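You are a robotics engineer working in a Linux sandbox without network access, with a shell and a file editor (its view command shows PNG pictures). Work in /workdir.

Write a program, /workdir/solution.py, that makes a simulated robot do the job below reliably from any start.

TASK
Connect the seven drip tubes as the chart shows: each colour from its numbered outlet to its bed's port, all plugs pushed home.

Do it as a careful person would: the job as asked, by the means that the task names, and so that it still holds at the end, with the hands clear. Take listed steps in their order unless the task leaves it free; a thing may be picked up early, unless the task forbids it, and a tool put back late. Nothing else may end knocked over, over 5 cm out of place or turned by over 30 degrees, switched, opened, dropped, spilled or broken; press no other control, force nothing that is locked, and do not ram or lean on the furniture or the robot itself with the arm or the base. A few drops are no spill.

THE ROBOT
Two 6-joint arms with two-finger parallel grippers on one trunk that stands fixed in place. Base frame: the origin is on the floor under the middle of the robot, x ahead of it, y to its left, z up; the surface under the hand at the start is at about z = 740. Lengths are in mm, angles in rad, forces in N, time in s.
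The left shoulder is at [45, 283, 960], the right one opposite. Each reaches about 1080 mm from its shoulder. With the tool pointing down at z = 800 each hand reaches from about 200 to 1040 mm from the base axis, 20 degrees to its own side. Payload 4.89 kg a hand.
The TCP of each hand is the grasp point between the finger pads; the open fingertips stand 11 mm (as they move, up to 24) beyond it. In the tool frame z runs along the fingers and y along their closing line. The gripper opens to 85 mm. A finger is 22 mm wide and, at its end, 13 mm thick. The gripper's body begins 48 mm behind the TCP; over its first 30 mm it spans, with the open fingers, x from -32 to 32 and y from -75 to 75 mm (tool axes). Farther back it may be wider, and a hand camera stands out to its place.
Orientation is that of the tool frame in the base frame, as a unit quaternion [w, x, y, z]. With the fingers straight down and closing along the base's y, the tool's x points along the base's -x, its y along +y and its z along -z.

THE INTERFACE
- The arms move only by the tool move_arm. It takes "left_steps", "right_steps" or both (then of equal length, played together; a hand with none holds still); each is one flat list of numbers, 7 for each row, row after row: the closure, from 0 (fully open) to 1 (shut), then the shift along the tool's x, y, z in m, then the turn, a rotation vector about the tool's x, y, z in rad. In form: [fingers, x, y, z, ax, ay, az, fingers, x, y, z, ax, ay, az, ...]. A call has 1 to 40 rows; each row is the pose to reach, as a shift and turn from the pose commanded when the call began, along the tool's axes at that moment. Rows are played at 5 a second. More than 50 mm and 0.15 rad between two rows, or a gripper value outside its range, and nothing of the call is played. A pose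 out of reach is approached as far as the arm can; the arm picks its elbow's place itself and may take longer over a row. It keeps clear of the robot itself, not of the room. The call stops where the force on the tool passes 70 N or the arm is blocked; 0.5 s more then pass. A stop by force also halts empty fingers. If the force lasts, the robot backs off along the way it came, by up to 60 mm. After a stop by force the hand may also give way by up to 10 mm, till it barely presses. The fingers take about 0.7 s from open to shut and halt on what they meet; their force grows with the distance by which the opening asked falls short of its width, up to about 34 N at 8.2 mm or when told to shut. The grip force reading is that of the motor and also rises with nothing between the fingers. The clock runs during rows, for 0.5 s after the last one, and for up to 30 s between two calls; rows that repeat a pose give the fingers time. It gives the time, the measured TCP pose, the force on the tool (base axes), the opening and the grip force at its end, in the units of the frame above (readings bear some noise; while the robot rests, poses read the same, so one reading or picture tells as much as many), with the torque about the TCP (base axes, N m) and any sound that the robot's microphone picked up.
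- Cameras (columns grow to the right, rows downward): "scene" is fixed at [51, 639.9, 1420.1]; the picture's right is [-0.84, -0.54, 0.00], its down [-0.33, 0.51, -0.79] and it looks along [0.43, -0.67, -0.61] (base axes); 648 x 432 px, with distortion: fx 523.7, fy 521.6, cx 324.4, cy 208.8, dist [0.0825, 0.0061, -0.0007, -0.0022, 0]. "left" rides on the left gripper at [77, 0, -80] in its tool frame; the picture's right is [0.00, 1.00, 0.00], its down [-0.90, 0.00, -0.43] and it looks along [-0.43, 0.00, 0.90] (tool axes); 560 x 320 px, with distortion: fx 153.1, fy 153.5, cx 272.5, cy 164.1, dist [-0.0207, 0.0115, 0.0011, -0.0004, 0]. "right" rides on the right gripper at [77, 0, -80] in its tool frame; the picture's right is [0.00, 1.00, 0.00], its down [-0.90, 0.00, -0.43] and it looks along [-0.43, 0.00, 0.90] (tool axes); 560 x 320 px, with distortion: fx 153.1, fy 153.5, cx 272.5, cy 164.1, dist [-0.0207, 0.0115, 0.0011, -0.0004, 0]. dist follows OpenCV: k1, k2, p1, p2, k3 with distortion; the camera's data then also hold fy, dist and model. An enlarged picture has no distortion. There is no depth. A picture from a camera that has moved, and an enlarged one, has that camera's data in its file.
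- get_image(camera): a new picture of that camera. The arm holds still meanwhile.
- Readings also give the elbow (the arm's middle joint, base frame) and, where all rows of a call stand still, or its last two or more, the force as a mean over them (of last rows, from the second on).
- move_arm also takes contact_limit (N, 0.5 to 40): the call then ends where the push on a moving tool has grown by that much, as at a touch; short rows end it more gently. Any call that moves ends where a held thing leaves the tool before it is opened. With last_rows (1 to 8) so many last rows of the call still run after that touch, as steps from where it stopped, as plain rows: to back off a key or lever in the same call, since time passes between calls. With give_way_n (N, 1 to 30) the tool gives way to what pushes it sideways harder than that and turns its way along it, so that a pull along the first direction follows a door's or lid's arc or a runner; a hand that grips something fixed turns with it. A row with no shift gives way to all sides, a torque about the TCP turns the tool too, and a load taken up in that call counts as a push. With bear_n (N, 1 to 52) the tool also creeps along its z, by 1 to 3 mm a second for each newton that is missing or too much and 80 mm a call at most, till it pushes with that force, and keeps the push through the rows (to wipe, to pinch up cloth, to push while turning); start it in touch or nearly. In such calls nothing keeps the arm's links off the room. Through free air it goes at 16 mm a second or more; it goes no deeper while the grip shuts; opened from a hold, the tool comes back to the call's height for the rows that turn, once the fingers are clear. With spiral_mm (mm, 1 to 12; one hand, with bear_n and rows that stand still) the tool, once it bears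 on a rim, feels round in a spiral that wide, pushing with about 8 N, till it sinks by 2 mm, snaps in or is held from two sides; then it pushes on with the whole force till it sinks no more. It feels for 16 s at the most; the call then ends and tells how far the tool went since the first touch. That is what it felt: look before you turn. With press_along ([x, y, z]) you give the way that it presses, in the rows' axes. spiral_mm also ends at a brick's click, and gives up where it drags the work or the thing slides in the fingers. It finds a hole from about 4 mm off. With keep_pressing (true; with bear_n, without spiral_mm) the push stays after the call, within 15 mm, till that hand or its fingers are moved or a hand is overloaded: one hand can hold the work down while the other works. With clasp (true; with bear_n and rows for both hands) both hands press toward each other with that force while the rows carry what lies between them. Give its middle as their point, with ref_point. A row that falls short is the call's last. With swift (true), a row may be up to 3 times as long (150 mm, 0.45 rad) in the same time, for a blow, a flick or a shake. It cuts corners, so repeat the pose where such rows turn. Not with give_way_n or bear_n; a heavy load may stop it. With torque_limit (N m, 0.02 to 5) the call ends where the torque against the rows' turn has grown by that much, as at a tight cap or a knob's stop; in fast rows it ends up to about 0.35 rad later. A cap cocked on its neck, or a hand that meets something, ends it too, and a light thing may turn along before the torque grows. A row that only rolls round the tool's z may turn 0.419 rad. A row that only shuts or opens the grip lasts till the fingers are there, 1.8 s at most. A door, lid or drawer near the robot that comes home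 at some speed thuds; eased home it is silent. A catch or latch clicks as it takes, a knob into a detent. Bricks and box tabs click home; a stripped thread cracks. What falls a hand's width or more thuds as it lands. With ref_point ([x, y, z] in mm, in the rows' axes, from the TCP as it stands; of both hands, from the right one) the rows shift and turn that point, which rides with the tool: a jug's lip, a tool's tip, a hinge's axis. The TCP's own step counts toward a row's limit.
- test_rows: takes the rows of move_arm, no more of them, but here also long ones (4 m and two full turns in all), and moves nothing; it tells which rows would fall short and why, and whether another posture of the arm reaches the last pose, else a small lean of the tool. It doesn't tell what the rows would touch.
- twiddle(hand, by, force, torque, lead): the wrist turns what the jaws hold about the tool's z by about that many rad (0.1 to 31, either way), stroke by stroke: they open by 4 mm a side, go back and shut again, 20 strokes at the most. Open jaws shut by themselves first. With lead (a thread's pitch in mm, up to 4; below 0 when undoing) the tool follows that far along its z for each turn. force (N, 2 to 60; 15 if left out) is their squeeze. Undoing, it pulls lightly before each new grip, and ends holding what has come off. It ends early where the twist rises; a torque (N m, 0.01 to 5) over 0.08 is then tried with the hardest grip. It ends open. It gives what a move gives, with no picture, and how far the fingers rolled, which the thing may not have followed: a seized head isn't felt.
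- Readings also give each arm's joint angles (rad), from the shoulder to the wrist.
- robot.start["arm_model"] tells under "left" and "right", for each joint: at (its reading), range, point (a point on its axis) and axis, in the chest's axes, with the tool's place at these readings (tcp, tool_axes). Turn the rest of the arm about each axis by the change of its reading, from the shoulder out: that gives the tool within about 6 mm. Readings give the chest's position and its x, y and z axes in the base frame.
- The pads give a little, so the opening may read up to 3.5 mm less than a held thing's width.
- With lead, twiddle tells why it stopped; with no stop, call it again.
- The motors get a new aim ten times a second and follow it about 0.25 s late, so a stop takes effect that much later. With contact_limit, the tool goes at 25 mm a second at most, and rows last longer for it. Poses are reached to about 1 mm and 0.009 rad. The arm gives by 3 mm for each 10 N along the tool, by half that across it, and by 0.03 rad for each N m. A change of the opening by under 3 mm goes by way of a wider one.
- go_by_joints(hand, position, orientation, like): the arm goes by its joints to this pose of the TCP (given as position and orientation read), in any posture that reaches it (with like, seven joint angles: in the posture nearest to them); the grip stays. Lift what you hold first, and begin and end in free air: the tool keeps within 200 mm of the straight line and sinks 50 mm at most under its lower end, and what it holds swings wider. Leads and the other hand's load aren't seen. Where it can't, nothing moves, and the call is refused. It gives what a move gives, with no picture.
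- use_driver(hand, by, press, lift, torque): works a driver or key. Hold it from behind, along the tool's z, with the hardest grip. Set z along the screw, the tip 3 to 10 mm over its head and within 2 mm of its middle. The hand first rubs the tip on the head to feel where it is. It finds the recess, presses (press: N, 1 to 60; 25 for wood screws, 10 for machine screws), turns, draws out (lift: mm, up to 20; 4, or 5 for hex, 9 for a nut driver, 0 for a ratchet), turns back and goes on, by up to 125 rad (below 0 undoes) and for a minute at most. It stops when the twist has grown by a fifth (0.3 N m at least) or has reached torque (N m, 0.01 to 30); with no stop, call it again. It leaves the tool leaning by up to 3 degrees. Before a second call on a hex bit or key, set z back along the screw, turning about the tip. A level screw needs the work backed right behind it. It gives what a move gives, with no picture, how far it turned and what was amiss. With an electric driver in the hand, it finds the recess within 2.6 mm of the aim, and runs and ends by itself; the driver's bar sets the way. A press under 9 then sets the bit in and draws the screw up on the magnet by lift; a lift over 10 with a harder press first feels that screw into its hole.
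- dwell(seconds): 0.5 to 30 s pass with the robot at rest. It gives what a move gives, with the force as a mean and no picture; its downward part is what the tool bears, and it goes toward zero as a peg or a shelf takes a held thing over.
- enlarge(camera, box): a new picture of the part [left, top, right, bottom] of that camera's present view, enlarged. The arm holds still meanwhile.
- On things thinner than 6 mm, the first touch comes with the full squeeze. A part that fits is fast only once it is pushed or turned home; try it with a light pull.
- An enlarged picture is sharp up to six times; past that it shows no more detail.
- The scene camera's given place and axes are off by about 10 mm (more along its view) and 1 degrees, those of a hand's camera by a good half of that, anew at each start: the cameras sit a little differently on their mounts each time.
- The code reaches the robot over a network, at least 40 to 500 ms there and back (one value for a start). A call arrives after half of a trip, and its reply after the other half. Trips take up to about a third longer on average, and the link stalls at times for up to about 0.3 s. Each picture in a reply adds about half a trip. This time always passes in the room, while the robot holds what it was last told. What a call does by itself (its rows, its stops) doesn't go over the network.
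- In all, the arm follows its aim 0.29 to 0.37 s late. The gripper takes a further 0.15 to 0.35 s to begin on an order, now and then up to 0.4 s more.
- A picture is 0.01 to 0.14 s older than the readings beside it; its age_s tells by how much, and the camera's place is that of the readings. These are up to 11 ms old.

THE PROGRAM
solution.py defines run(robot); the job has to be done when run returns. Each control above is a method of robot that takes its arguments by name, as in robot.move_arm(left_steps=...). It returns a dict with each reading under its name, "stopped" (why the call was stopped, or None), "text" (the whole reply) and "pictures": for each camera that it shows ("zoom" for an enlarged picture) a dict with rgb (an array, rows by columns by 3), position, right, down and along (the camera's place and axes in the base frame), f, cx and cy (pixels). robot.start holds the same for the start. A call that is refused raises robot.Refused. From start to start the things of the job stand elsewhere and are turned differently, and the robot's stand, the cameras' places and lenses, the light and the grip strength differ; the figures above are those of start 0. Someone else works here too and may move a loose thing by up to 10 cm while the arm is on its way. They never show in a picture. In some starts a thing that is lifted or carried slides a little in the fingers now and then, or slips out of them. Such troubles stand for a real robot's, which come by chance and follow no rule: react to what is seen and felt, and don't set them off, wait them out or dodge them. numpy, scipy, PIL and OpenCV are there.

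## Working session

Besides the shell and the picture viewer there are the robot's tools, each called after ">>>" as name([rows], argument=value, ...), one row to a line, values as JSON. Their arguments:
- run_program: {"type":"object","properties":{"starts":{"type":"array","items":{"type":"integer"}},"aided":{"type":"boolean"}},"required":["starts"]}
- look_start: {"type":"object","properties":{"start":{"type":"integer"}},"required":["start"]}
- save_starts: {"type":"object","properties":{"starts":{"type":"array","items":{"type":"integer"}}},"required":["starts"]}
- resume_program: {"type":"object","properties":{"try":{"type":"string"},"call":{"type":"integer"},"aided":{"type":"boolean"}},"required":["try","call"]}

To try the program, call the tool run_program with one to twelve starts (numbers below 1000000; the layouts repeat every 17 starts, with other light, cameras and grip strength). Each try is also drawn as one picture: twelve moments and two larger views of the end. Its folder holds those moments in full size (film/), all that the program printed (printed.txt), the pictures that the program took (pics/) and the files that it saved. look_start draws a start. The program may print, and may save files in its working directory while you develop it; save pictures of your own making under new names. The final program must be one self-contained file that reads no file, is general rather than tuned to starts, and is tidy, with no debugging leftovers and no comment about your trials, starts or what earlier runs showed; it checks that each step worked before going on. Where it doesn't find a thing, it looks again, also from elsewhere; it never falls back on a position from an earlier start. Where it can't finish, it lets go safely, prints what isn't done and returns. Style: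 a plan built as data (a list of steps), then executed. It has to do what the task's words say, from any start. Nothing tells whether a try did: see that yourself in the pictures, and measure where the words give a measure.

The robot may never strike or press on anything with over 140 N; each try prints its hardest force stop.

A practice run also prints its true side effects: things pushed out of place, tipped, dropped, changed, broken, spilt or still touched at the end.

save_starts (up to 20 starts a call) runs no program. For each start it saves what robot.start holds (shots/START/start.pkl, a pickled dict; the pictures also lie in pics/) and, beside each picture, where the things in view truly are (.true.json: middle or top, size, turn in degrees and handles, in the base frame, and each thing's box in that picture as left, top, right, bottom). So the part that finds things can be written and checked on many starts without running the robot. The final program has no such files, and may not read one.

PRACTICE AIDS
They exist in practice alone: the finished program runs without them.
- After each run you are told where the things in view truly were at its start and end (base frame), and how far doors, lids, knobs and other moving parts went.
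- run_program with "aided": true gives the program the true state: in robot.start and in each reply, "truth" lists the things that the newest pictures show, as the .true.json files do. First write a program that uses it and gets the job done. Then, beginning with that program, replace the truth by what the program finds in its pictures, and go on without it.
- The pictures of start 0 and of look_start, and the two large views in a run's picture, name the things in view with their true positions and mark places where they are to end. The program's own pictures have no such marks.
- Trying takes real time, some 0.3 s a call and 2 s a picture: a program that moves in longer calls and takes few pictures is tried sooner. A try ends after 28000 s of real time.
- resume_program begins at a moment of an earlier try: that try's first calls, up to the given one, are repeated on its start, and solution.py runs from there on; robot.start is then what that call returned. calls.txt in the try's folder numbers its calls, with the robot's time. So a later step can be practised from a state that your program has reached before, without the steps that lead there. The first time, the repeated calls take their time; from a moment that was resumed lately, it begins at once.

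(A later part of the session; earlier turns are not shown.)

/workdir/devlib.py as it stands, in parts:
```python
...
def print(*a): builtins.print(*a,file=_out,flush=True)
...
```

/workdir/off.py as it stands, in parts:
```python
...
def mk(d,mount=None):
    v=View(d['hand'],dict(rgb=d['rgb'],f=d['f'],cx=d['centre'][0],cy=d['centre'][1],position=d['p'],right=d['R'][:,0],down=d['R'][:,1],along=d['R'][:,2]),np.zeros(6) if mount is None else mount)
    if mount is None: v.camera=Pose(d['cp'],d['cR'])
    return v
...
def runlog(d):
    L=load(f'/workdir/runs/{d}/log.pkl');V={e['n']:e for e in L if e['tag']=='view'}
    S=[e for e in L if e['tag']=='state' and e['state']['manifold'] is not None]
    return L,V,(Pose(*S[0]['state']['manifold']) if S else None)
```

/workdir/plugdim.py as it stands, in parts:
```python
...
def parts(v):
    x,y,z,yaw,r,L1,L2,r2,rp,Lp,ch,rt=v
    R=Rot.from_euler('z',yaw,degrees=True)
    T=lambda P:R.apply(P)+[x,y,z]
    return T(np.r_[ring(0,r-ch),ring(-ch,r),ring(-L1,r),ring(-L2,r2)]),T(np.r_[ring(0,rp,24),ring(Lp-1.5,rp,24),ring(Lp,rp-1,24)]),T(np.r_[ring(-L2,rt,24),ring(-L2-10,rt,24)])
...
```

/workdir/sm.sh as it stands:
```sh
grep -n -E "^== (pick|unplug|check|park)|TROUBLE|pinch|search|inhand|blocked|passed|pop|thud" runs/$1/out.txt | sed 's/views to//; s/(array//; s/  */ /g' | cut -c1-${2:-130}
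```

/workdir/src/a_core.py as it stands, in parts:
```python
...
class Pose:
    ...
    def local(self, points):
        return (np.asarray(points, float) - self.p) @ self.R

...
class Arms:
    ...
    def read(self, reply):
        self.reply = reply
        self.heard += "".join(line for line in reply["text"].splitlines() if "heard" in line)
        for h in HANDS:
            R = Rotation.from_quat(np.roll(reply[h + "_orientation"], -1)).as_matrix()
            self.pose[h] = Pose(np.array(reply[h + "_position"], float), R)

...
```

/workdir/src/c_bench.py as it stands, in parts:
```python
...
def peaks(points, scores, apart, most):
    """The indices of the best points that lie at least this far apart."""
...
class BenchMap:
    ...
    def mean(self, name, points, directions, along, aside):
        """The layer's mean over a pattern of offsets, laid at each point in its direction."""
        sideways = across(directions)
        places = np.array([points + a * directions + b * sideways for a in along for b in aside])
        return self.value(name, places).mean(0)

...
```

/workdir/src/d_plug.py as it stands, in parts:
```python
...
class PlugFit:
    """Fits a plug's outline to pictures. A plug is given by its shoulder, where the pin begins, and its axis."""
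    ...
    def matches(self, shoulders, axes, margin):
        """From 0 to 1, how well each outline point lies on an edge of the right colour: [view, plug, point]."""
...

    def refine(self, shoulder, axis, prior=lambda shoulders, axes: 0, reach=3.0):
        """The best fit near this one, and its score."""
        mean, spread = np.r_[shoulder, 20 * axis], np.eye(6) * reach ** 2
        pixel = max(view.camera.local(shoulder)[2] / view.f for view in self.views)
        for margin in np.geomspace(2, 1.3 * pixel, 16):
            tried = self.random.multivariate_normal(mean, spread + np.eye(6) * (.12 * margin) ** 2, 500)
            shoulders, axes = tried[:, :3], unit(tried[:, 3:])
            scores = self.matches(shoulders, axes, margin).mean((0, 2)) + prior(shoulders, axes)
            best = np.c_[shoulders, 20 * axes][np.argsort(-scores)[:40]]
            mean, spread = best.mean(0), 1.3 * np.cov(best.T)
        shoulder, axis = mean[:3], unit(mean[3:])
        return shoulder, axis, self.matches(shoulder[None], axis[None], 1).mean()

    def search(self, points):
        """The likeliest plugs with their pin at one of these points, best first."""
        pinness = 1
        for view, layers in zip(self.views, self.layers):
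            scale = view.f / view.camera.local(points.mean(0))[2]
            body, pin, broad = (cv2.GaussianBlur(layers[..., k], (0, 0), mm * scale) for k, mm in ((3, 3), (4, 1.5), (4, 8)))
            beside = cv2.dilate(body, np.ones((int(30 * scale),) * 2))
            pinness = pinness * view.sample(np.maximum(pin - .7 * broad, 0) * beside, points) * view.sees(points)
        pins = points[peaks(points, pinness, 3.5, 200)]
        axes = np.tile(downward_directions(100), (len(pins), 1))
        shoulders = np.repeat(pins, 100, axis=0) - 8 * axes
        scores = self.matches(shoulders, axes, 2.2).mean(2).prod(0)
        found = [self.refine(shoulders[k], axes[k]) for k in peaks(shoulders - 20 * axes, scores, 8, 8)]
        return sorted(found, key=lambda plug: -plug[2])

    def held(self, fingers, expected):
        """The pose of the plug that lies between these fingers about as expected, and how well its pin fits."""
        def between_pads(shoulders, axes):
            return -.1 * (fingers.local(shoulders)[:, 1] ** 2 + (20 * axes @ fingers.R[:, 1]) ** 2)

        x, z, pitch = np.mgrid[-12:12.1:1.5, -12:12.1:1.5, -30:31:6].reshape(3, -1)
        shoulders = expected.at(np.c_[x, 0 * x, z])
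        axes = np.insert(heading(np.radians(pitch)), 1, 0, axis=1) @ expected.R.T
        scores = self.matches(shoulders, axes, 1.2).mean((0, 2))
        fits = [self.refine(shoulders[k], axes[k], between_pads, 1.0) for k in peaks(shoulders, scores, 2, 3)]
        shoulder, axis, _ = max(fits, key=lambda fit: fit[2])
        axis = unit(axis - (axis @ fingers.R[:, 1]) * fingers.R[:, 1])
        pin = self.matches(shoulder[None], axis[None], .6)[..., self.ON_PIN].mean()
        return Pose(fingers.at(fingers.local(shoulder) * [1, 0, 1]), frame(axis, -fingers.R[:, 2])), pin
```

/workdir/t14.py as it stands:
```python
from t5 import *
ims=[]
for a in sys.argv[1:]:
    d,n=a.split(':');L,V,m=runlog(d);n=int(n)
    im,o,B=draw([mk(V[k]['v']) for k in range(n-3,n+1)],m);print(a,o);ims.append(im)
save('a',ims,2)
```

View /workdir/v/a.png

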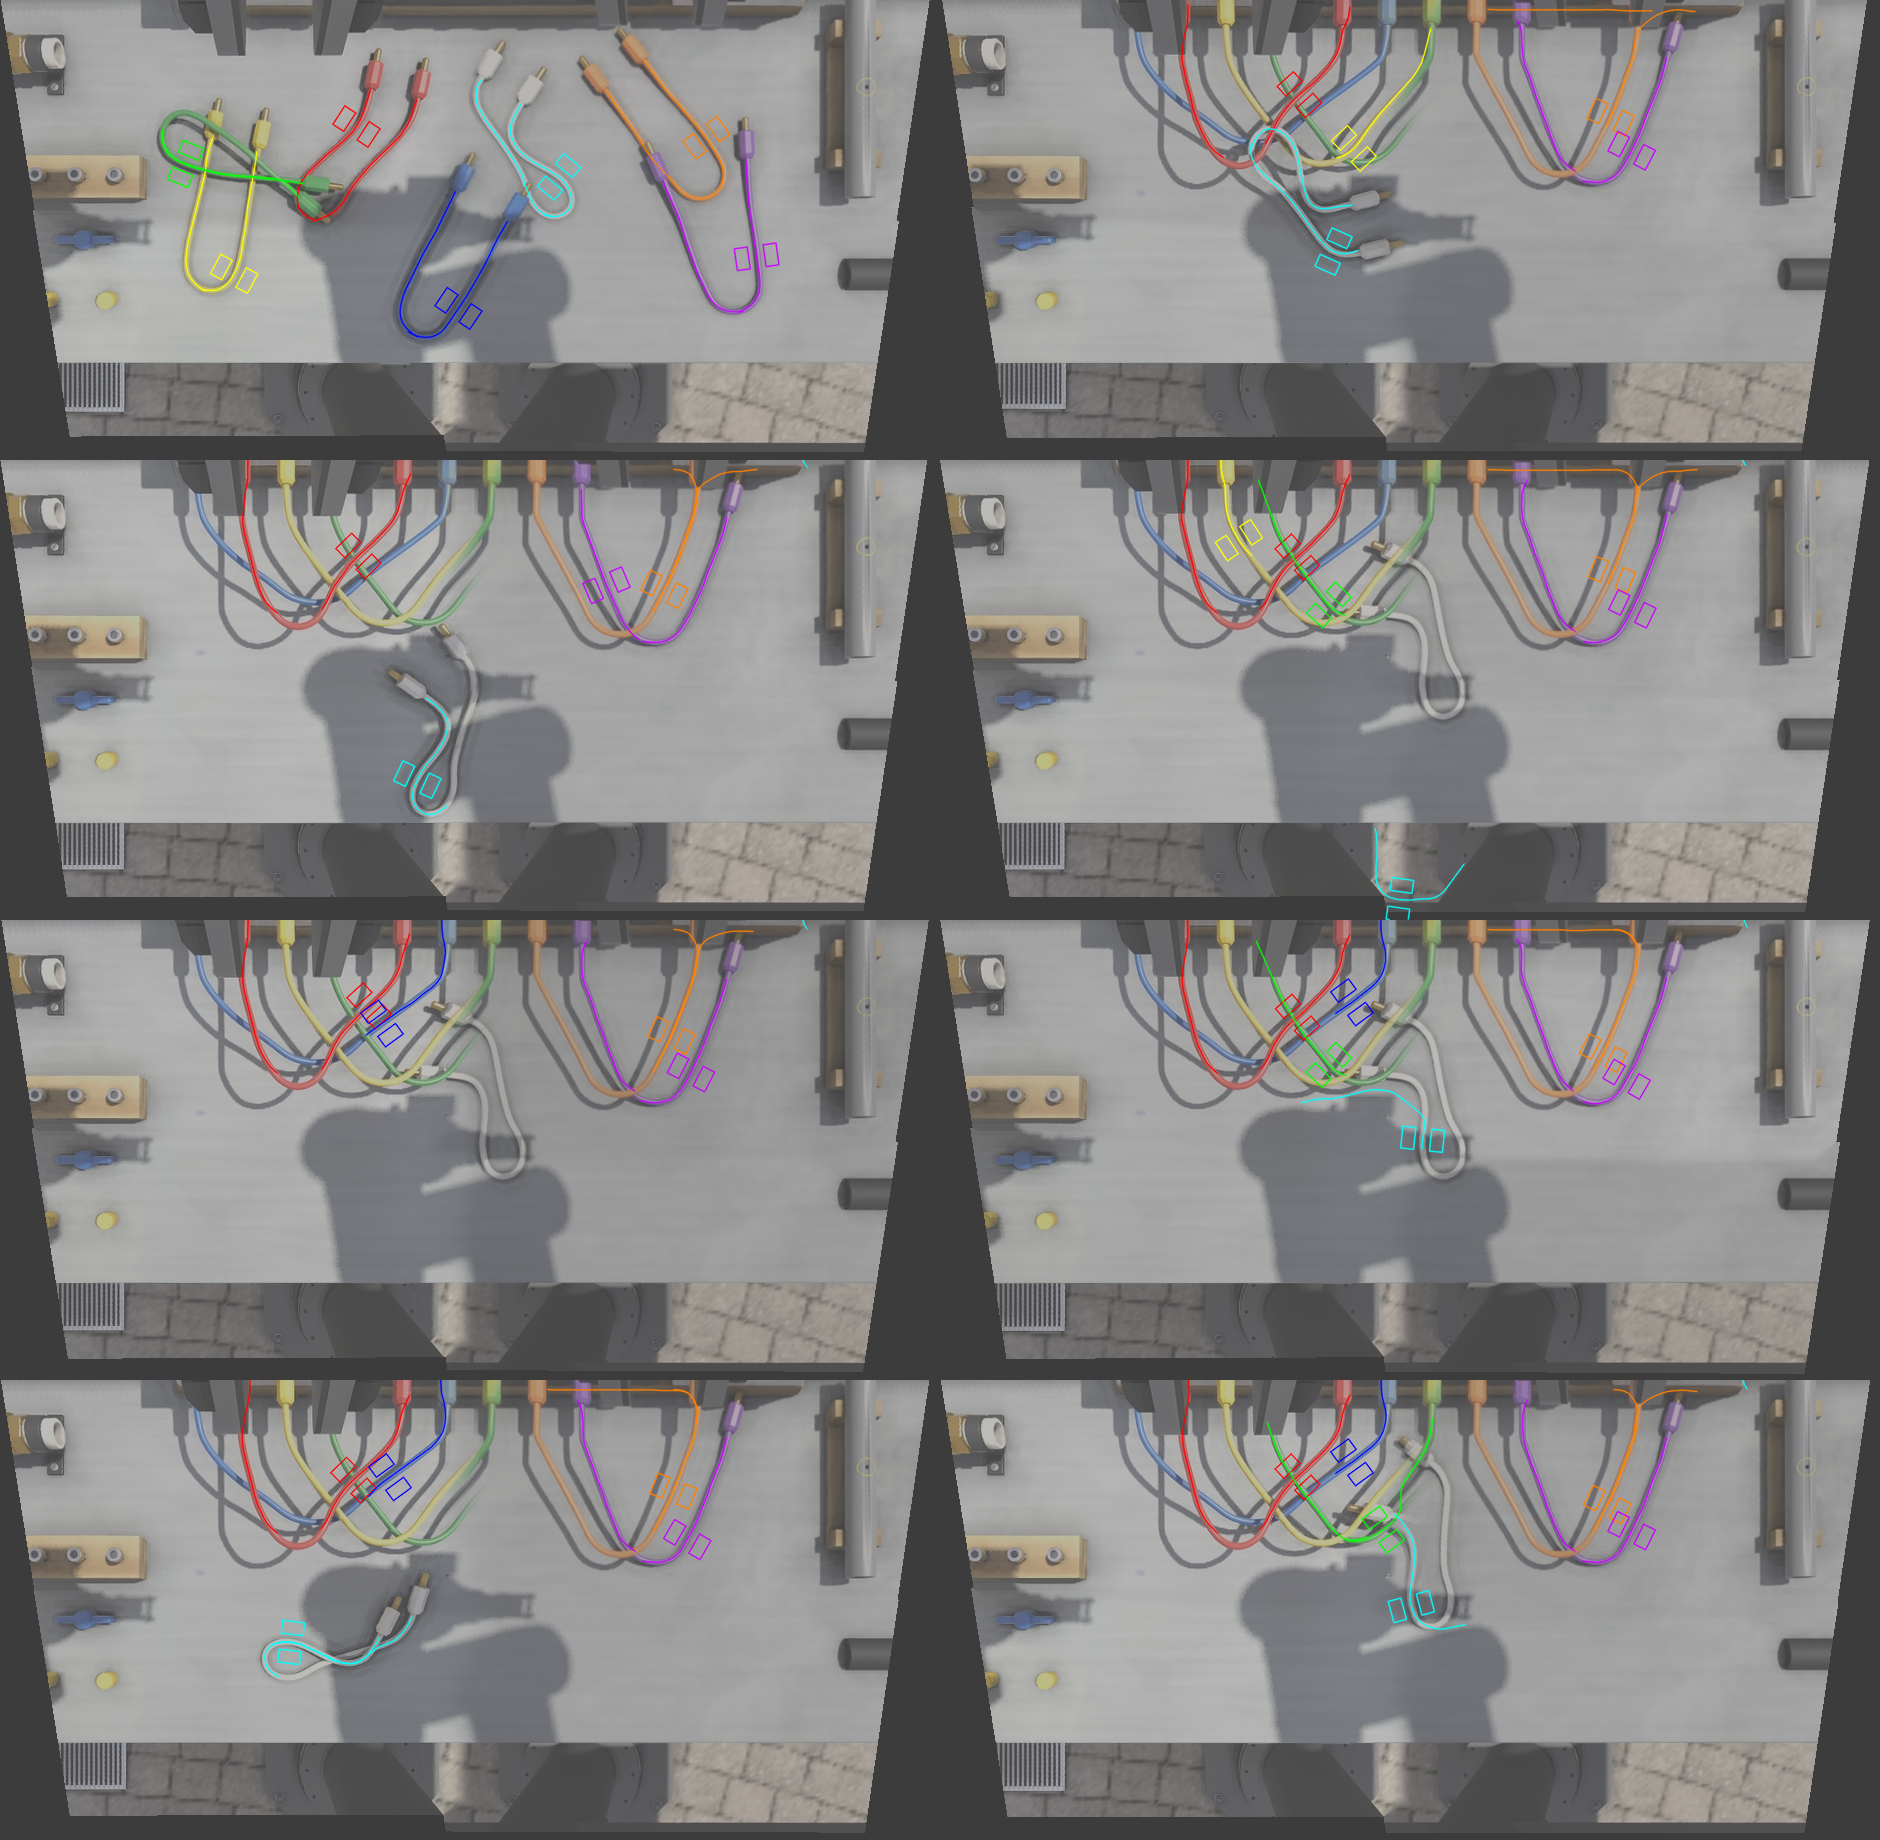

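```bash
cd /workdir && sed -n 346,380p runs/021_start3/out.txt | cut -c1-220; python t14.py 021_start3:118 021_start3:123; grep -rn "pop" runs/0*/out.txt | cut -c1-200 | head
```

```text
== pick_up_tube () yellow call 326 cpu 140
  #327 t=741.0 l [-155.1  237.4  307.9] err [-2.   2.4  0. ] 0.1 F [-0.3, 0.4, -0.7] op 17.2  
  #327 t=741.0 r [-151.5 -147.1  308.7] err [ 1.5 -2.1  0.8] 0.3 F [0.3, -0.3, -0.1] op 16.5  
   option red 2 cov 31 cost 3.6 [-144.4  194.2] 95.0
   option orange 2 cov 4 cost 0.3 [-106.2 -187.8] 85.0
   option white 1 cov 38 cost 23.8 [-105.4  118.7] 100.0
  pinch orange [-106.2 -187.8] [0.8 0.6] 85.0 views to 118
  #332 t=748.0 r [-109.  -185.9   52.5] err [-2.8  2.   3.5] 0.1 F [0.2, 0.2, -0.2] op 16.5  
  #332 t=748.0 l [-168.9  356.7  309.4] err [ 1.1 -2.7 -0.6] 0.2 F [-0.9, 0.6, 0.7] op 17.2  
  recentre [ 0.3 -0.4] [76.6 64.3]
  #334 t=750.3 r [-106.4 -188.4   35.3] err [-0.5 -0.2  1.3] 0.1 F [-1.3, 0.1, -1.2] op 16.5  
  #335 t=753.3 r [-104.8 -188.4  -18.2] err [ 1.1 -0.2 -2.2] 0.6 F [-1.0, -0.4, 0.3] op 16.5  
  #336 t=755.3 r [-105.9 -187.1  -25.1] err [-0.   1.1  1.9] 0.1 F [1.2, -0.8, 0.6] op 16.5 stopped in row 5 (right hand): the force on the tool changed by as much as was asked; the commanded pose now lies on the row's l
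  #337 t=756.8 r [-105.9 -187.1  -25. ] err [0.  0.  0.1] 0.0 F [-0.5, -0.3, -0.6] op 5.5  
  #338 t=762.5 r [-119.1 -188.9   81.1] err [  70.9   -0.6 -118.9] 0.6 F [7.1, 0.1, -5.9] op 5.5 stopped in row 25 (right hand): the force on the tool changed by as much as was asked; the commanded pose now lies on the r
  #339 t=764.7 r [-202.5 -188.7   11.9] err [-2.5  0.3  1.9] 0.6 F [0.8, 0.6, 0.7] op 5.5  heard: pop
  #340 t=766.5 r [-202.7 -188.8   10.9] err [-0.2 -0.1 -1. ] 0.3 F [0.1, 0.4, 0.0] op 29.5  
!! TROUBLE the orange tube did not come up
  #341 t=768.1 l [-169.   356.7  309.4] err [0. 0. 0.] 0.0 F [0.2, -0.3, -0.4] op 25.0  
  #342 t=769.4 r [-202.7 -188.7   10.9] err [0.  0.1 0. ] 0.0 F [0.4, 0.2, 0.0] op 25.0  
  #343 t=771.4 r [-202.9 -189.7   80.8] err [-0.2 -1.   0.8] 0.1 F [-0.2, -0.2, 0.4] op 24.1  
== pick_up_tube () orange call 343 cpu 145
  #344 t=773.8 l [-154.6  235.   309. ] err [-1.5  0.   1.1] 0.1 F [-0.4, -0.6, 1.1] op 16.9  
  #344 t=773.8 r [-153.9 -141.7  309.3] err [-0.9  3.3  1.4] 0.2 F [-0.1, -0.7, 0.1] op 16.6  
   option red 2 cov 63 cost 2.7 [-151.6  200.8] 105.0
   option orange 2 cov 9 cost 0.1 [-226.8 -175.6] 105.0
   option white 2 cov 20 cost 24.0 [-102.8  117.3] 100.0
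  pinch orange [-226.8 -175.6] [1.  0.1] 105.0 views to 123
  #349 t=781.7 r [-224.4 -178.2   48.9] err [ 2.4 -2.6 -0.1] 0.3 F [0.1, 0.7, 0.0] op 16.6  
  #349 t=781.7 l [-169.   359.4  309.3] err [ 1.  -0.  -0.7] 0.2 F [0.3, 0.3, -0.5] op 16.9  
  recentre [ 0.2 -1.5] [98.2 19.1]
  #351 t=783.6 r [-228.  -177.1   35.8] err [-1.4 -0.   1.8] 0.4 F [0.1, -0.4, 0.2] op 16.6  
  #352 t=786.6 r [-228.9 -175.6  -17.4] err [-2.3  1.5 -1.4] 0.3 F [0.5, -0.4, 0.3] op 16.6  
  #353 t=788.7 r [-226.2 -177.4  -25.1] err [ 0.4 -0.3  1.9] 0.5 F [-0.2, -0.1, 0.7] op 16.6 stopped in row 5 (right hand): the force on the tool changed by as much as was asked; the commanded pose now lies on the row's 
  #354 t=790.3 r [-226.1 -177.4  -25. ] err [0.1 0.  0.1] 0.0 F [-0.9, 0.4, -0.3] op 5.7  
021_start3:118 ['r2 31 3.6', 'b1 20 17.5', 'y none', 'g1 20 6.7', 'o2 4 0.3', 'p1 20 8.5', 'w1 38 23.8']
021_start3:123 ['r2 63 2.7', 'b none', 'y none', 'g1 26 17.1', 'o2 9 0.1', 'p2 0 0.0', 'w2 20 24.0']
runs/012_start0/out.txt:5:   out 78.2  [503.7, 234.9, 810.4] [-0.4, -0.1, 0.3] [-0.03, -0.01, 0.03] 14.5 ['heard: pop']
runs/021_start3/out.txt:361:  #339 t=764.7 r [-202.5 -188.7   11.9] err [-2.5  0.3  1.9] 0.6 F [0.8, 0.6, 0.7] op 5.5  heard: pop
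```

View /workdir/v/a.png

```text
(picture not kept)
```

```bash
cd /workdir && sh sm.sh 021_start2 120 | grep -v inhand; sh sm.sh 021_start5 120 | grep -v inhand; grep -h inhand runs/021_start*/out.txt | awk '{print $NF}' | sort | tr '\n' ' '
```

```text
20:== pick_up_tube () None call 27 cpu 12
30: pinch orange [-156.5 -141.9] [ 1. -0.3] 115.0 22
45: search 24 [-181. 68.3 152.4] [ 36. -10. -93.] 0.78 next [0.4]
57: search 27 [-192.3 78.6 178.8] [ 46. 14. -88.] 0.51 next [0.49, 0.49]
61: search 30 [-157.1 24.5 148.4] [ 15. 89. -43.] 0.36 next [0.33, 0.33]
65: search 33 [-192.3 78.7 179.1] [ 46. 13. -88.] 0.78 next []
99:== pick_up_tube () orange call 101 cpu 50
108: pinch white [-163.4 25.3] [ 0.9 -0.4] 80.0 47
123: search 49 [-220.1 27.9 160.3] [ 16. -59. -79.] 0.43 next [0.41, 0.4]
127: search 52 [-154.8 83. 125.2] [ 30. -92. -25.] 0.38 next [0.36, 0.36]
131: search 55 [-200.1 68.4 181.9] [ 45. -17. -88.] 0.55 next [0.38, 0.38]
143: search 58 [-181.8 76.9 176.7] [ 40. 19. -90.] 0.52 next [0.48, 0.48]
147: search 61 [-232.5 61.1 100. ] [ -5. 88. -48.] 0.47 next [0.46, 0.44]
151: search 64 [-182. 75.3 178.3] [ 41. 14. -90.] 0.62 next [0.45, 0.44]
185:== pick_up_tube () white call 187 cpu 99
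193: pinch green [-287. 112.6] [ 1. -0.1] 100.0 78
208: search 80 [-190.7 86. 164.5] [ 37. 14. -92.] 0.73 next []
220: search 83 [-187.1 78.6 175. ] [ 46. -16. -87.] 0.65 next []
254:== pick_up_tube () green call 249 cpu 121
261: pinch yellow [-314.2 276. ] [0.8 0.5] 80.0 97
276: search 99 [-140.2 96. 137.5] [ 69. 53. -49.] 0.27 next [0.26, 0.26]
280: search 102 [-167. 30. 154.4] [ 3. 94. -33.] 0.28 next [0.26, 0.26]
284: search 105 [-199.4 86.8 182.4] [ 32. 19. -93.] 0.74 next []
296: search 108 [-186. 79. 162.4] [ 44. -16. -88.] 0.72 next [0.45]
330:== pick_up_tube () yellow call 323 cpu 155
336: pinch red [-190.9 284.7] [ 1. -0.1] 115.0 122
351: search 124 [-189.1 92.3 150.6] [ 34. 16. -93.] 0.76 next []
363: search 127 [-191. 84.9 170.1] [ 43. -12. -90.] 0.74 next []
397:== pick_up_tube () red call 385 cpu 179
402: pinch purple [-315.3 -174.4] [1. 0.1] 70.0 141
417: search 143 [-111.4 97. 126.7] [ 21. -86. -46.] 0.25 next [0.25, 0.24]
421: search 146 [-127.8 107.2 121.3] [-11. -84. -53.] 0.27 next [0.27, 0.23]
425: search 149 [-216.7 82.6 190.5] [ 38. -12. -92.] 0.7 next []
437: search 152 [-282.9 37.7 83. ] [-53. 19. -83.] 0.06 next [0.05, 0.05]
441: search 155 [-266.4 -12.1 85.3] [-60. 48. -64.] 0.06 next [0.05, 0.05]
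445: search 158 [-188.2 80.3 183.7] [ 45. 17. -88.] 0.7 next []
479:== pick_up_tube () purple call 471 cpu 223
483: pinch blue [-191.2 -84.9] [ 0.8 -0.5] 125.0 172
498: search 174 [-181.2 65.1 141.8] [ 34. -17. -92.] 0.76 next []
510: search 177 [-141. 92. 139.1] [ 71. 58. -39.] 0.27 next [0.26, 0.25]
514: search 180 [-139. 73.2 130.9] [ 13. 74. -66.] 0.27 next [0.27, 0.27]
518: search 183 [-197.9 103.9 199.5] [ 36. 42. -83.] 0.69 next []
552:== check_plugs () blue call 545 cpu 253
555:== park () blue call 548 cpu 253
20:== pick_up_tube () None call 27 cpu 11
30: pinch yellow [-108.8 320.8] [0.9 0.5] 100.0 22
45: search 24 [-172.1 -9.7 164.2] [ 58. 23. -78.] 0.7 next [0.58, 0.54]
57: search 27 [-169.7 -22. 177.6] [ 36. -6. -93.] 0.73 next [0.51]
91:== pick_up_tube () yellow call 89 cpu 35
100: pinch orange [-123.6 -190. ] [0.8 0.6] 105.0 41
115: search 43 [-179.3 -37.1 165.2] [ 44. -12. -89.] 0.76 next [0.64, 0.47]
127: search 46 [-183.7 -25.5 186.8] [ 42. 12. -90.] 0.75 next []
161:== pick_up_tube () orange call 151 cpu 58
169: pinch red [-153.9 283.6] [1. 0.] 100.0 60
184: search 62 [-194.8 -10.1 166.6] [ 36. 15. -92.] 0.75 next []
196: search 65 [-187.6 -19.2 173.9] [ 43. -17. -89.] 0.72 next []
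230:== pick_up_tube () red call 213 cpu 79
237: pinch purple [-177.6 -220.8] [ 1. -0.2] 100.0 79
252: search 81 [-194.8 -27.9 166.5] [ 35. -13. -93.] 0.69 next [0.54]
264: search 84 [-188.8 -19. 179.4] [ 45. 18. -87.] 0.71 next []
298:== pick_up_tube () purple call 275 cpu 100
304: pinch white [-239.3 -117.5] [1. 0.1] 100.0 98
319: search 100 [-197.2 -25.8 164.1] [ 36. -13. -92.] 0.65 next []
331: search 103 [-189.9 -14.2 183.2] [ 41. 32. -85.] 0.59 next [0.51, 0.49]
335: search 106 [-128.5 -17.9 107.7] [-19. 78. -60.] 0.4 next [0.39, 0.38]
339: search 109 [-190. -13.6 183.1] [ 46. 26. -85.] 0.57 next []
373:== pick_up_tube () white call 349 cpu 138
378: pinch blue [-203.4 138.9] [1. 0.3] 145.0 123
393: search 125 [-201.2 -16.4 128.5] [ 21. 6. -98.] 0.7 next []
405: search 128 [-191.6 -10.2 164.8] [ 45. -5. -89.] 0.76 next [0.49]
439:== pick_up_tube () blue call 411 cpu 158
443: pinch green [-197.8 146.8] [0.9 0.3] 100.0 142
458: search 144 [-193.8 -13.8 166.4] [ 34. 15. -93.] 0.71 next []
470: search 147 [-211.9 -76.8 159.2] [ 59. -7. -81.] 0.27 next [0.27, 0.27]
474: search 150 [-276.7 -89.2 92.8] [-21. -93. -31.] 0.09 next [0.08, 0.08]
478: search 153 [-194.7 -32. 182.5] [ 47. -30. -83.] 0.68 next []
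512:== check_plugs () green call 485 cpu 189
515:== park () green call 488 cpu 189
0.63 0.66 0.67 0.67 0.67 0.68 0.7 0.71 0.71 0.71 0.71 0.71 0.72 0.73 0.73 0.73 0.73 0.73 0.73 0.73 0.73 0.73 0.73 0.74 0.74 0.74 0.74 0.74 0.74 0.74 0.74 0.74 0.74 0.74 0.74 0.75 0.75 0.75 0.75 0.75 0.76 0.76 0.76 0.77 0.77 0.77 0.77 0.77 0.78 0.78 0.78 0.79 
```

```bash
cd /workdir && ls runs | tail -22 | tr '\n' ' '; cat > t15.py <<'E'
from off import *
for d in sys.argv[1:]:
    L,V,m=runlog(d)
    for e in L:
        if e['tag']=='search' and e['colour']=='white':
            F=PlugFit([mk(V[n]['v']) for n in e['views']],e['colour'])
            seen=[]
            for s,a,sc in e['r']:
                if any(np.linalg.norm(s-t)<6 for t in seen): continue
                seen.append(s)
                if len(seen)>2:break
                M=F.matches(s[None],a[None],1)[:,0]
                print(d[-10:],e['views'][0],np.round(m.local(s)),np.round(a*100),'%.2f'%sc,'body',M[:,~F.ON_PIN].mean(1),'pin',M[:,F.ON_PIN].mean(1))
E
python t15.py 021_start0 021_start2 021_start5 021_start3 | sed 's/  */ /g' | awk '{ if (1) print }' | cut -c1-130 | sort -t']' -k3 | tail -42
```

```text
016_start11 016_start12 016_start13 016_start14 016_start2 016_start4 016_start6 016_start7 016_start8 016_start9 017_start0 017_start1 017_start2 017_start4 018_start0 018_start4 019_start4 020_start4 021_start0 021_start2 021_start3 021_start5 021_start5 106 [-129. -18. 108.] [-19. 78. -60.] 0.40 body [0.2 0.25 0.51] pin [0.41 0.57 0.58]
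021_start3 24 [-135. 14. 119.] [ 39. -79. -47.] 0.40 body [0.22 0.3 0.41] pin [0.56 0.56 0.5 ]
021_start3 27 [-147. 43. 115.] [ 38. -65. -66.] 0.40 body [0.26 0.25 0.39] pin [0.41 0.69 0.52]
021_start3 175 [-164. 7. 210.] [ -3. 71. -70.] 0.40 body [0.3 0.16 0.27] pin [0.44 0.64 0.76]
021_start3 222 [-165. 8. 212.] [ 6. 61. -79.] 0.40 body [0.3 0.29 0.28] pin [0.51 0.38 0.76]
021_start3 230 [-138. 68. 143.] [ 67. 62. -41.] 0.40 body [0.33 0.28 0.14] pin [0.69 0.71 0.45]
021_start3 236 [-165. 6. 213.] [ 6. 62. -78.] 0.40 body [0.34 0.26 0.32] pin [0.44 0.41 0.75]
021_start3 169 [-171. 5. 187.] [ 42. 79. -45.] 0.40 body [0.47 0.13 0.27] pin [0.43 0.51 0.72]
021_start3 186 [-134. 31. 135.] [ 14. 95. -29.] 0.41 body [0.14 0.6 0.1 ] pin [0.59 0.62 0.56]
021_start0 89 [-138. 72. 124.] [-32. -78. -54.] 0.41 body [0.15 0.36 0.46] pin [0.47 0.61 0.52]
021_start3 219 [-135. 45. 130.] [ 10. 95. -30.] 0.41 body [0.25 0.54 0.11] pin [0.65 0.64 0.43]
021_start3 169 [-137. 47. 150.] [ 2. 95. -33.] 0.41 body [0.28 0.45 0.18] pin [0.62 0.66 0.39]
021_start3 189 [-130. 59. 165.] [ 23. 91. -35.] 0.41 body [0.36 0.47 0.19] pin [0.46 0.7 0.33]
021_start3 244 [-169. 5. 186.] [ 22. 87. -44.] 0.41 body [0.37 0.29 0.24] pin [0.43 0.54 0.77]
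021_start2 49 [-217. 26. 155.] [ -8. -88. -47.] 0.41 body [0.39 0.23 0.23] pin [0.54 0.73 0.48]
021_start3 24 [-118. -1. 116.] [ 47. -81. -34.] 0.41 body [0.46 0.22 0.22] pin [0.61 0.45 0.64]
021_start2 58 [-159. 37. 167.] [ 9. 80. -59.] 0.42 body [0.28 0.2 0.34] pin [0.59 0.6 0.72]
021_start0 86 [-137. 84. 159.] [ 5. -71. -70.] 0.42 body [0.28 0.22 0.46] pin [0.43 0.57 0.72]
021_start3 183 [-168. 9. 187.] [ 18. 71. -68.] 0.42 body [0.29 0.26 0.27] pin [0.51 0.64 0.72]
021_start2 49 [-220. 28. 160.] [ 16. -59. -79.] 0.43 body [0.15 0.33 0.42] pin [0.6 0.68 0.54]
021_start3 207 [-183. 19. 170.] [ 44. -63. -64.] 0.43 body [0.26 0.24 0.24] pin [0.71 0.76 0.59]
021_start3 244 [-139. 45. 152.] [ 10. 94. -33.] 0.43 body [0.28 0.48 0.24] pin [0.66 0.6 0.41]
021_start0 86 [-142. 36. 132.] [ 42. -76. -49.] 0.43 body [0.3 0.29 0.36] pin [0.53 0.62 0.61]
021_start3 213 [-173. 20. 179.] [-26. -69. -67.] 0.43 body [0.34 0.17 0.39] pin [0.56 0.64 0.65]
021_start0 92 [-230. 40. 196.] [-48. -61. -63.] 0.43 body [0.36 0.18 0.31] pin [0.72 0.6 0.61]
021_start3 30 [-112. -3. 131.] [ 38. -73. -57.] 0.43 body [0.36 0.22 0.31] pin [0.63 0.59 0.64]
021_start3 30 [-144. 14. 206.] [ 15. -83. -54.] 0.44 body [0.22 0.48 0.25] pin [0.56 0.58 0.73]
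021_start2 64 [-169. 39. 203.] [ 27. 32. -91.] 0.45 body [0.3 0.24 0.38] pin [0.62 0.7 0.66]
021_start2 61 [-153. 29. 149.] [ 5. 82. -56.] 0.46 body [0.32 0.16 0.44] pin [0.72 0.56 0.76]
021_start0 89 [-143. 64. 119.] [ 68. -59. -43.] 0.47 body [0.2 0.42 0.47] pin [0.64 0.69 0.54]
021_start3 207 [-175. 21. 170.] [-23. -76. -61.] 0.47 body [0.38 0.2 0.29] pin [0.57 0.82 0.78]
021_start2 61 [-233. 61. 100.] [ -5. 88. -48.] 0.47 body [0.4 0.35 0.3 ] pin [0.59 0.71 0.6 ]
021_start5 103 [-186. -20. 183.] [ 7. 68. -73.] 0.51 body [0.27 0.37 0.42] pin [0.73 0.74 0.76]
021_start2 58 [-182. 77. 177.] [ 40. 19. -90.] 0.52 body [0.47 0.27 0.56] pin [0.51 0.68 0.75]
021_start2 55 [-200. 68. 182.] [ 45. -17. -88.] 0.55 body [0.54 0.57 0.55] pin [0.55 0.76 0.29]
021_start5 109 [-190. -14. 183.] [ 46. 26. -85.] 0.57 body [0.51 0.51 0.44] pin [0.7 0.7 0.68]
021_start5 103 [-190. -14. 183.] [ 41. 32. -85.] 0.59 body [0.44 0.44 0.54] pin [0.75 0.76 0.77]
021_start3 213 [-176. 8. 172.] [-15. 44. -89.] 0.62 body [0.54 0.56 0.51] pin [0.71 0.76 0.77]
021_start2 64 [-182. 75. 178.] [ 41. 14. -90.] 0.62 body [0.55 0.48 0.57] pin [0.78 0.8 0.66]
021_start0 92 [-239. 36. 200.] [ 37. -22. -90.] 0.64 body [0.57 0.55 0.71] pin [0.64 0.75 0.68]
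021_start5 100 [-197. -26. 164.] [ 36. -13. -92.] 0.65 body [0.54 0.56 0.69] pin [0.64 0.77 0.79]
021_start0 95 [-199. 25. 169.] [ 45. 9. -89.] 0.67 body [0.59 0.49 0.75] pin [0.76 0.79 0.73]
```

```bash
cd /workdir && cp -r src src_v021 && python - <<'E'
import re
p='src/d_plug.py';s=open(p).read()
s=s.replace('''    def refine(self, shoulder''','''    def parts(self, shoulders, axes, margin):
        """How well the body and the pin match: [part, view, plug]."""
        matches = self.matches(shoulders, axes, margin)
        return np.array([matches[..., ~self.ON_PIN].mean(2), matches[..., self.ON_PIN].mean(2)])

    def refine(self, shoulder''')
s=s.replace('''        """The likeliest plugs with their pin at one of these points, best first."""''','''        """The likeliest plugs with their pin at one of these points, each with its poorest match in any view."""''')
s=s.replace('''        scores = self.matches(shoulders, axes, 2.2).mean(2).prod(0)
        found = [self.refine(shoulders[k], axes[k]) for k in peaks(shoulders - 20 * axes, scores, 8, 8)]
        return sorted(found, key=lambda plug: -plug[2])
''','''        scores = self.parts(shoulders, axes, 2.2).prod((0, 1))
        found = [self.refine(shoulders[k], axes[k]) for k in peaks(shoulders - 20 * axes, scores, 8, 8)]
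        found = [(shoulder, axis, self.parts(shoulder[None], axis[None], 1).min()) for shoulder, axis, _ in found]
        return sorted(found, key=lambda plug: -plug[2])
''')
s=s.replace("pin = self.matches(shoulder[None], axis[None], .6)[..., self.ON_PIN].mean()","pin = self.parts(shoulder[None], axis[None], .6)[1].min()")
open(p,'w').write(s)
E
cat > t13.py <<'E'
from off import *
from multiprocessing import Pool
def f(a):
    d,e,vs,m=a
    F=PlugFit([mk(v) for v in vs],e['colour']);t=time.time();R=F.search((e['lo']+e['hi'])/2+np.mgrid[-105:106:3,-105:106:3,-95:96:3].reshape(3,-1).T)
    o=[r for r in R if np.linalg.norm(r[0]-20*r[1]-R[0][0]+20*R[0][1])>7]
    return f"{d[-6:]} {e['views'][0]} {e['colour'][:3]} {np.round(m.local(R[0][0]))} {np.round(R[0][1]*100)} {R[0][2]:.2f} n{len(R)-len(o)} next {round(float(o[0][2]),2) if o else None} old {e['r'][0][2]:.2f} {time.time()-t:.0f}s"
J=[]
for d in sys.argv[1:]:
    L,V,m=runlog(d)
    J+=[(d,e,[V[n]['v'] for n in e['views']],m) for e in L if e['tag']=='search']
with Pool(4) as P:
    for l in P.map(f,J): print(' '.join(l.split()))
E
nproc; OMP_NUM_THREADS=1 python t13.py 021_start0 021_start2 021_start3 021_start5 > /tmp/s.txt; grep whi /tmp/s.txt; grep -v whi /tmp/s.txt | sed 's/.*\] //' | awk '{print $1"/"$6}' | sort | tr '\n' ' '
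```

```text
2
start0 86 whi [-142. 36. 132.] [ 42. -77. -49.] 0.29 n1 next 0.22 old 0.43 16s
start0 89 whi [-130. -68. 103.] [ 8. -87. -49.] 0.26 n3 next 0.2 old 0.47 18s
start0 92 whi [-239. 36. 200.] [ 37. -22. -90.] 0.55 n5 next 0.24 old 0.64 16s
start0 95 whi [-199. 25. 169.] [ 45. 10. -89.] 0.49 n5 next 0.24 old 0.67 18s
start2 49 whi [-208. 37. 159.] [-39. -58. -72.] 0.25 n1 next 0.22 old 0.43 19s
start2 52 whi [-142. 77. 110.] [ 67. -50. -55.] 0.26 n3 next 0.22 old 0.38 17s
start2 55 whi [-200. 68. 182.] [ 45. -18. -88.] 0.29 n6 next 0.22 old 0.55 16s
start2 58 whi [-183. 78. 176.] [ 52. 20. -83.] 0.31 n4 next 0.29 old 0.52 17s
start2 61 whi [-233. 61. 100.] [ -5. 88. -48.] 0.30 n2 next 0.26 old 0.47 16s
start2 64 whi [-182. 75. 178.] [ 41. 14. -90.] 0.48 n6 next 0.34 old 0.62 17s
start3 24 whi [-130. 4. 110.] [ 60. -60. -52.] 0.30 n1 next 0.28 old 0.41 14s
start3 27 whi [-147. 43. 115.] [ 39. -65. -66.] 0.25 n3 next 0.21 old 0.40 17s
start3 30 whi [-138. 15. 138.] [ 35. -83. -44.] 0.29 n1 next 0.24 old 0.44 15s
start3 169 whi [-140. 44. 151.] [ 9. 94. -33.] 0.24 n1 next 0.19 old 0.41 13s
start3 172 whi [-135. 51. 139.] [ 6. 50. -86.] 0.20 n2 next 0.17 old 0.34 13s
start3 175 whi [-128. 58. 166.] [ 0. 84. -55.] 0.23 n1 next 0.18 old 0.40 14s
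start3 183 whi [-168. 9. 187.] [ 18. 71. -68.] 0.26 n5 next 0.18 old 0.42 14s
start3 186 whi [-132. 57. 137.] [ -4. 20. -98.] 0.19 n3 next 0.19 old 0.41 13s
start3 189 whi [-128. 59. 164.] [ 1. 84. -54.] 0.23 n1 next 0.22 old 0.41 12s
start3 207 whi [-135. -62. 120.] [ 19. -85. -49.] 0.25 n1 next 0.22 old 0.47 13s
start3 210 whi [-132. -69. 101.] [ 21. -88. -43.] 0.36 n5 next 0.26 old 0.39 12s
start3 213 whi [-176. 8. 172.] [-15. 44. -89.] 0.51 n8 next None old 0.62 15s
start3 216 whi [-170. 5. 190.] [ 12. 68. -72.] 0.25 n3 next 0.2 old 0.39 12s
start3 219 whi [-132. 70. 134.] [-10. -62. -78.] 0.18 n1 next 0.17 old 0.41 14s
start3 222 whi [-125. 66. 162.] [ 0. 82. -57.] 0.21 n1 next 0.19 old 0.40 13s
start3 230 whi [-170. 11. 189.] [ 33. 7. -94.] 0.22 n1 next 0.22 old 0.40 15s
start3 233 whi [-133. 60. 136.] [ 4. 38. -92.] 0.18 n1 next 0.17 old 0.35 13s
start3 236 whi [-165. 6. 213.] [ 6. 62. -78.] 0.26 n2 next 0.23 old 0.40 14s
start3 244 whi [-139. 45. 152.] [ 9. 94. -33.] 0.24 n2 next 0.24 old 0.43 15s
start3 247 whi [-132. 60. 138.] [ 5. 33. -94.] 0.21 n3 next 0.14 old 0.35 12s
start3 250 whi [-121. 83. 160.] [ 6. 56. -82.] 0.21 n1 next 0.2 old 0.39 12s
start5 100 whi [-197. -26. 164.] [ 36. -13. -92.] 0.54 n8 next None old 0.65 8s
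start5 103 whi [-190. -14. 183.] [ 41. 32. -85.] 0.44 n7 next 0.27 old 0.59 10s
start5 106 whi [-129. -18. 108.] [-19. 78. -60.] 0.20 n2 next 0.2 old 0.40 9s
start5 109 whi [-190. -14. 183.] [ 46. 26. -85.] 0.44 n7 next 0.23 old 0.57 8s
0.00/0.03 0.00/0.06 0.00/0.06 0.00/0.09 0.00/0.17 0.00/0.24 0.00/0.25 0.00/0.25 0.00/0.27 0.00/0.27 0.00/0.27 0.00/0.27 0.00/0.28 0.00/0.36 0.07/0.27 0.11/0.49 0.14/0.49 0.15/0.50 0.20/0.45 0.31/0.51 0.31/0.65 0.40/0.66 0.47/0.66 0.48/0.59 0.48/0.69 0.51/0.69 0.53/0.71 0.54/0.73 0.55/0.72 0.57/0.70 0.58/0.69 0.59/0.70 0.59/0.72 0.60/0.68 0.60/0.69 0.62/0.70 0.62/0.73 0.63/0.71 0.63/0.73 0.63/0.74 0.64/0.70 0.64/0.71 0.64/0.72 0.64/0.72 0.66/0.70 0.66/0.71 0.66/0.73 0.67/0.72 0.67/0.72 0.67/0.75 0.68/0.73 0.68/0.74 0.68/0.76 0.69/0.74 0.69/0.75 0.69/0.76 0.69/0.76 0.70/0.76 0.70/0.76 0.70/0.76 0.70/0.76 0.71/0.74 0.71/0.75 0.72/0.78 0.73/0.76 0.73/0.78 0.74/0.78 0.75/0.76 
```

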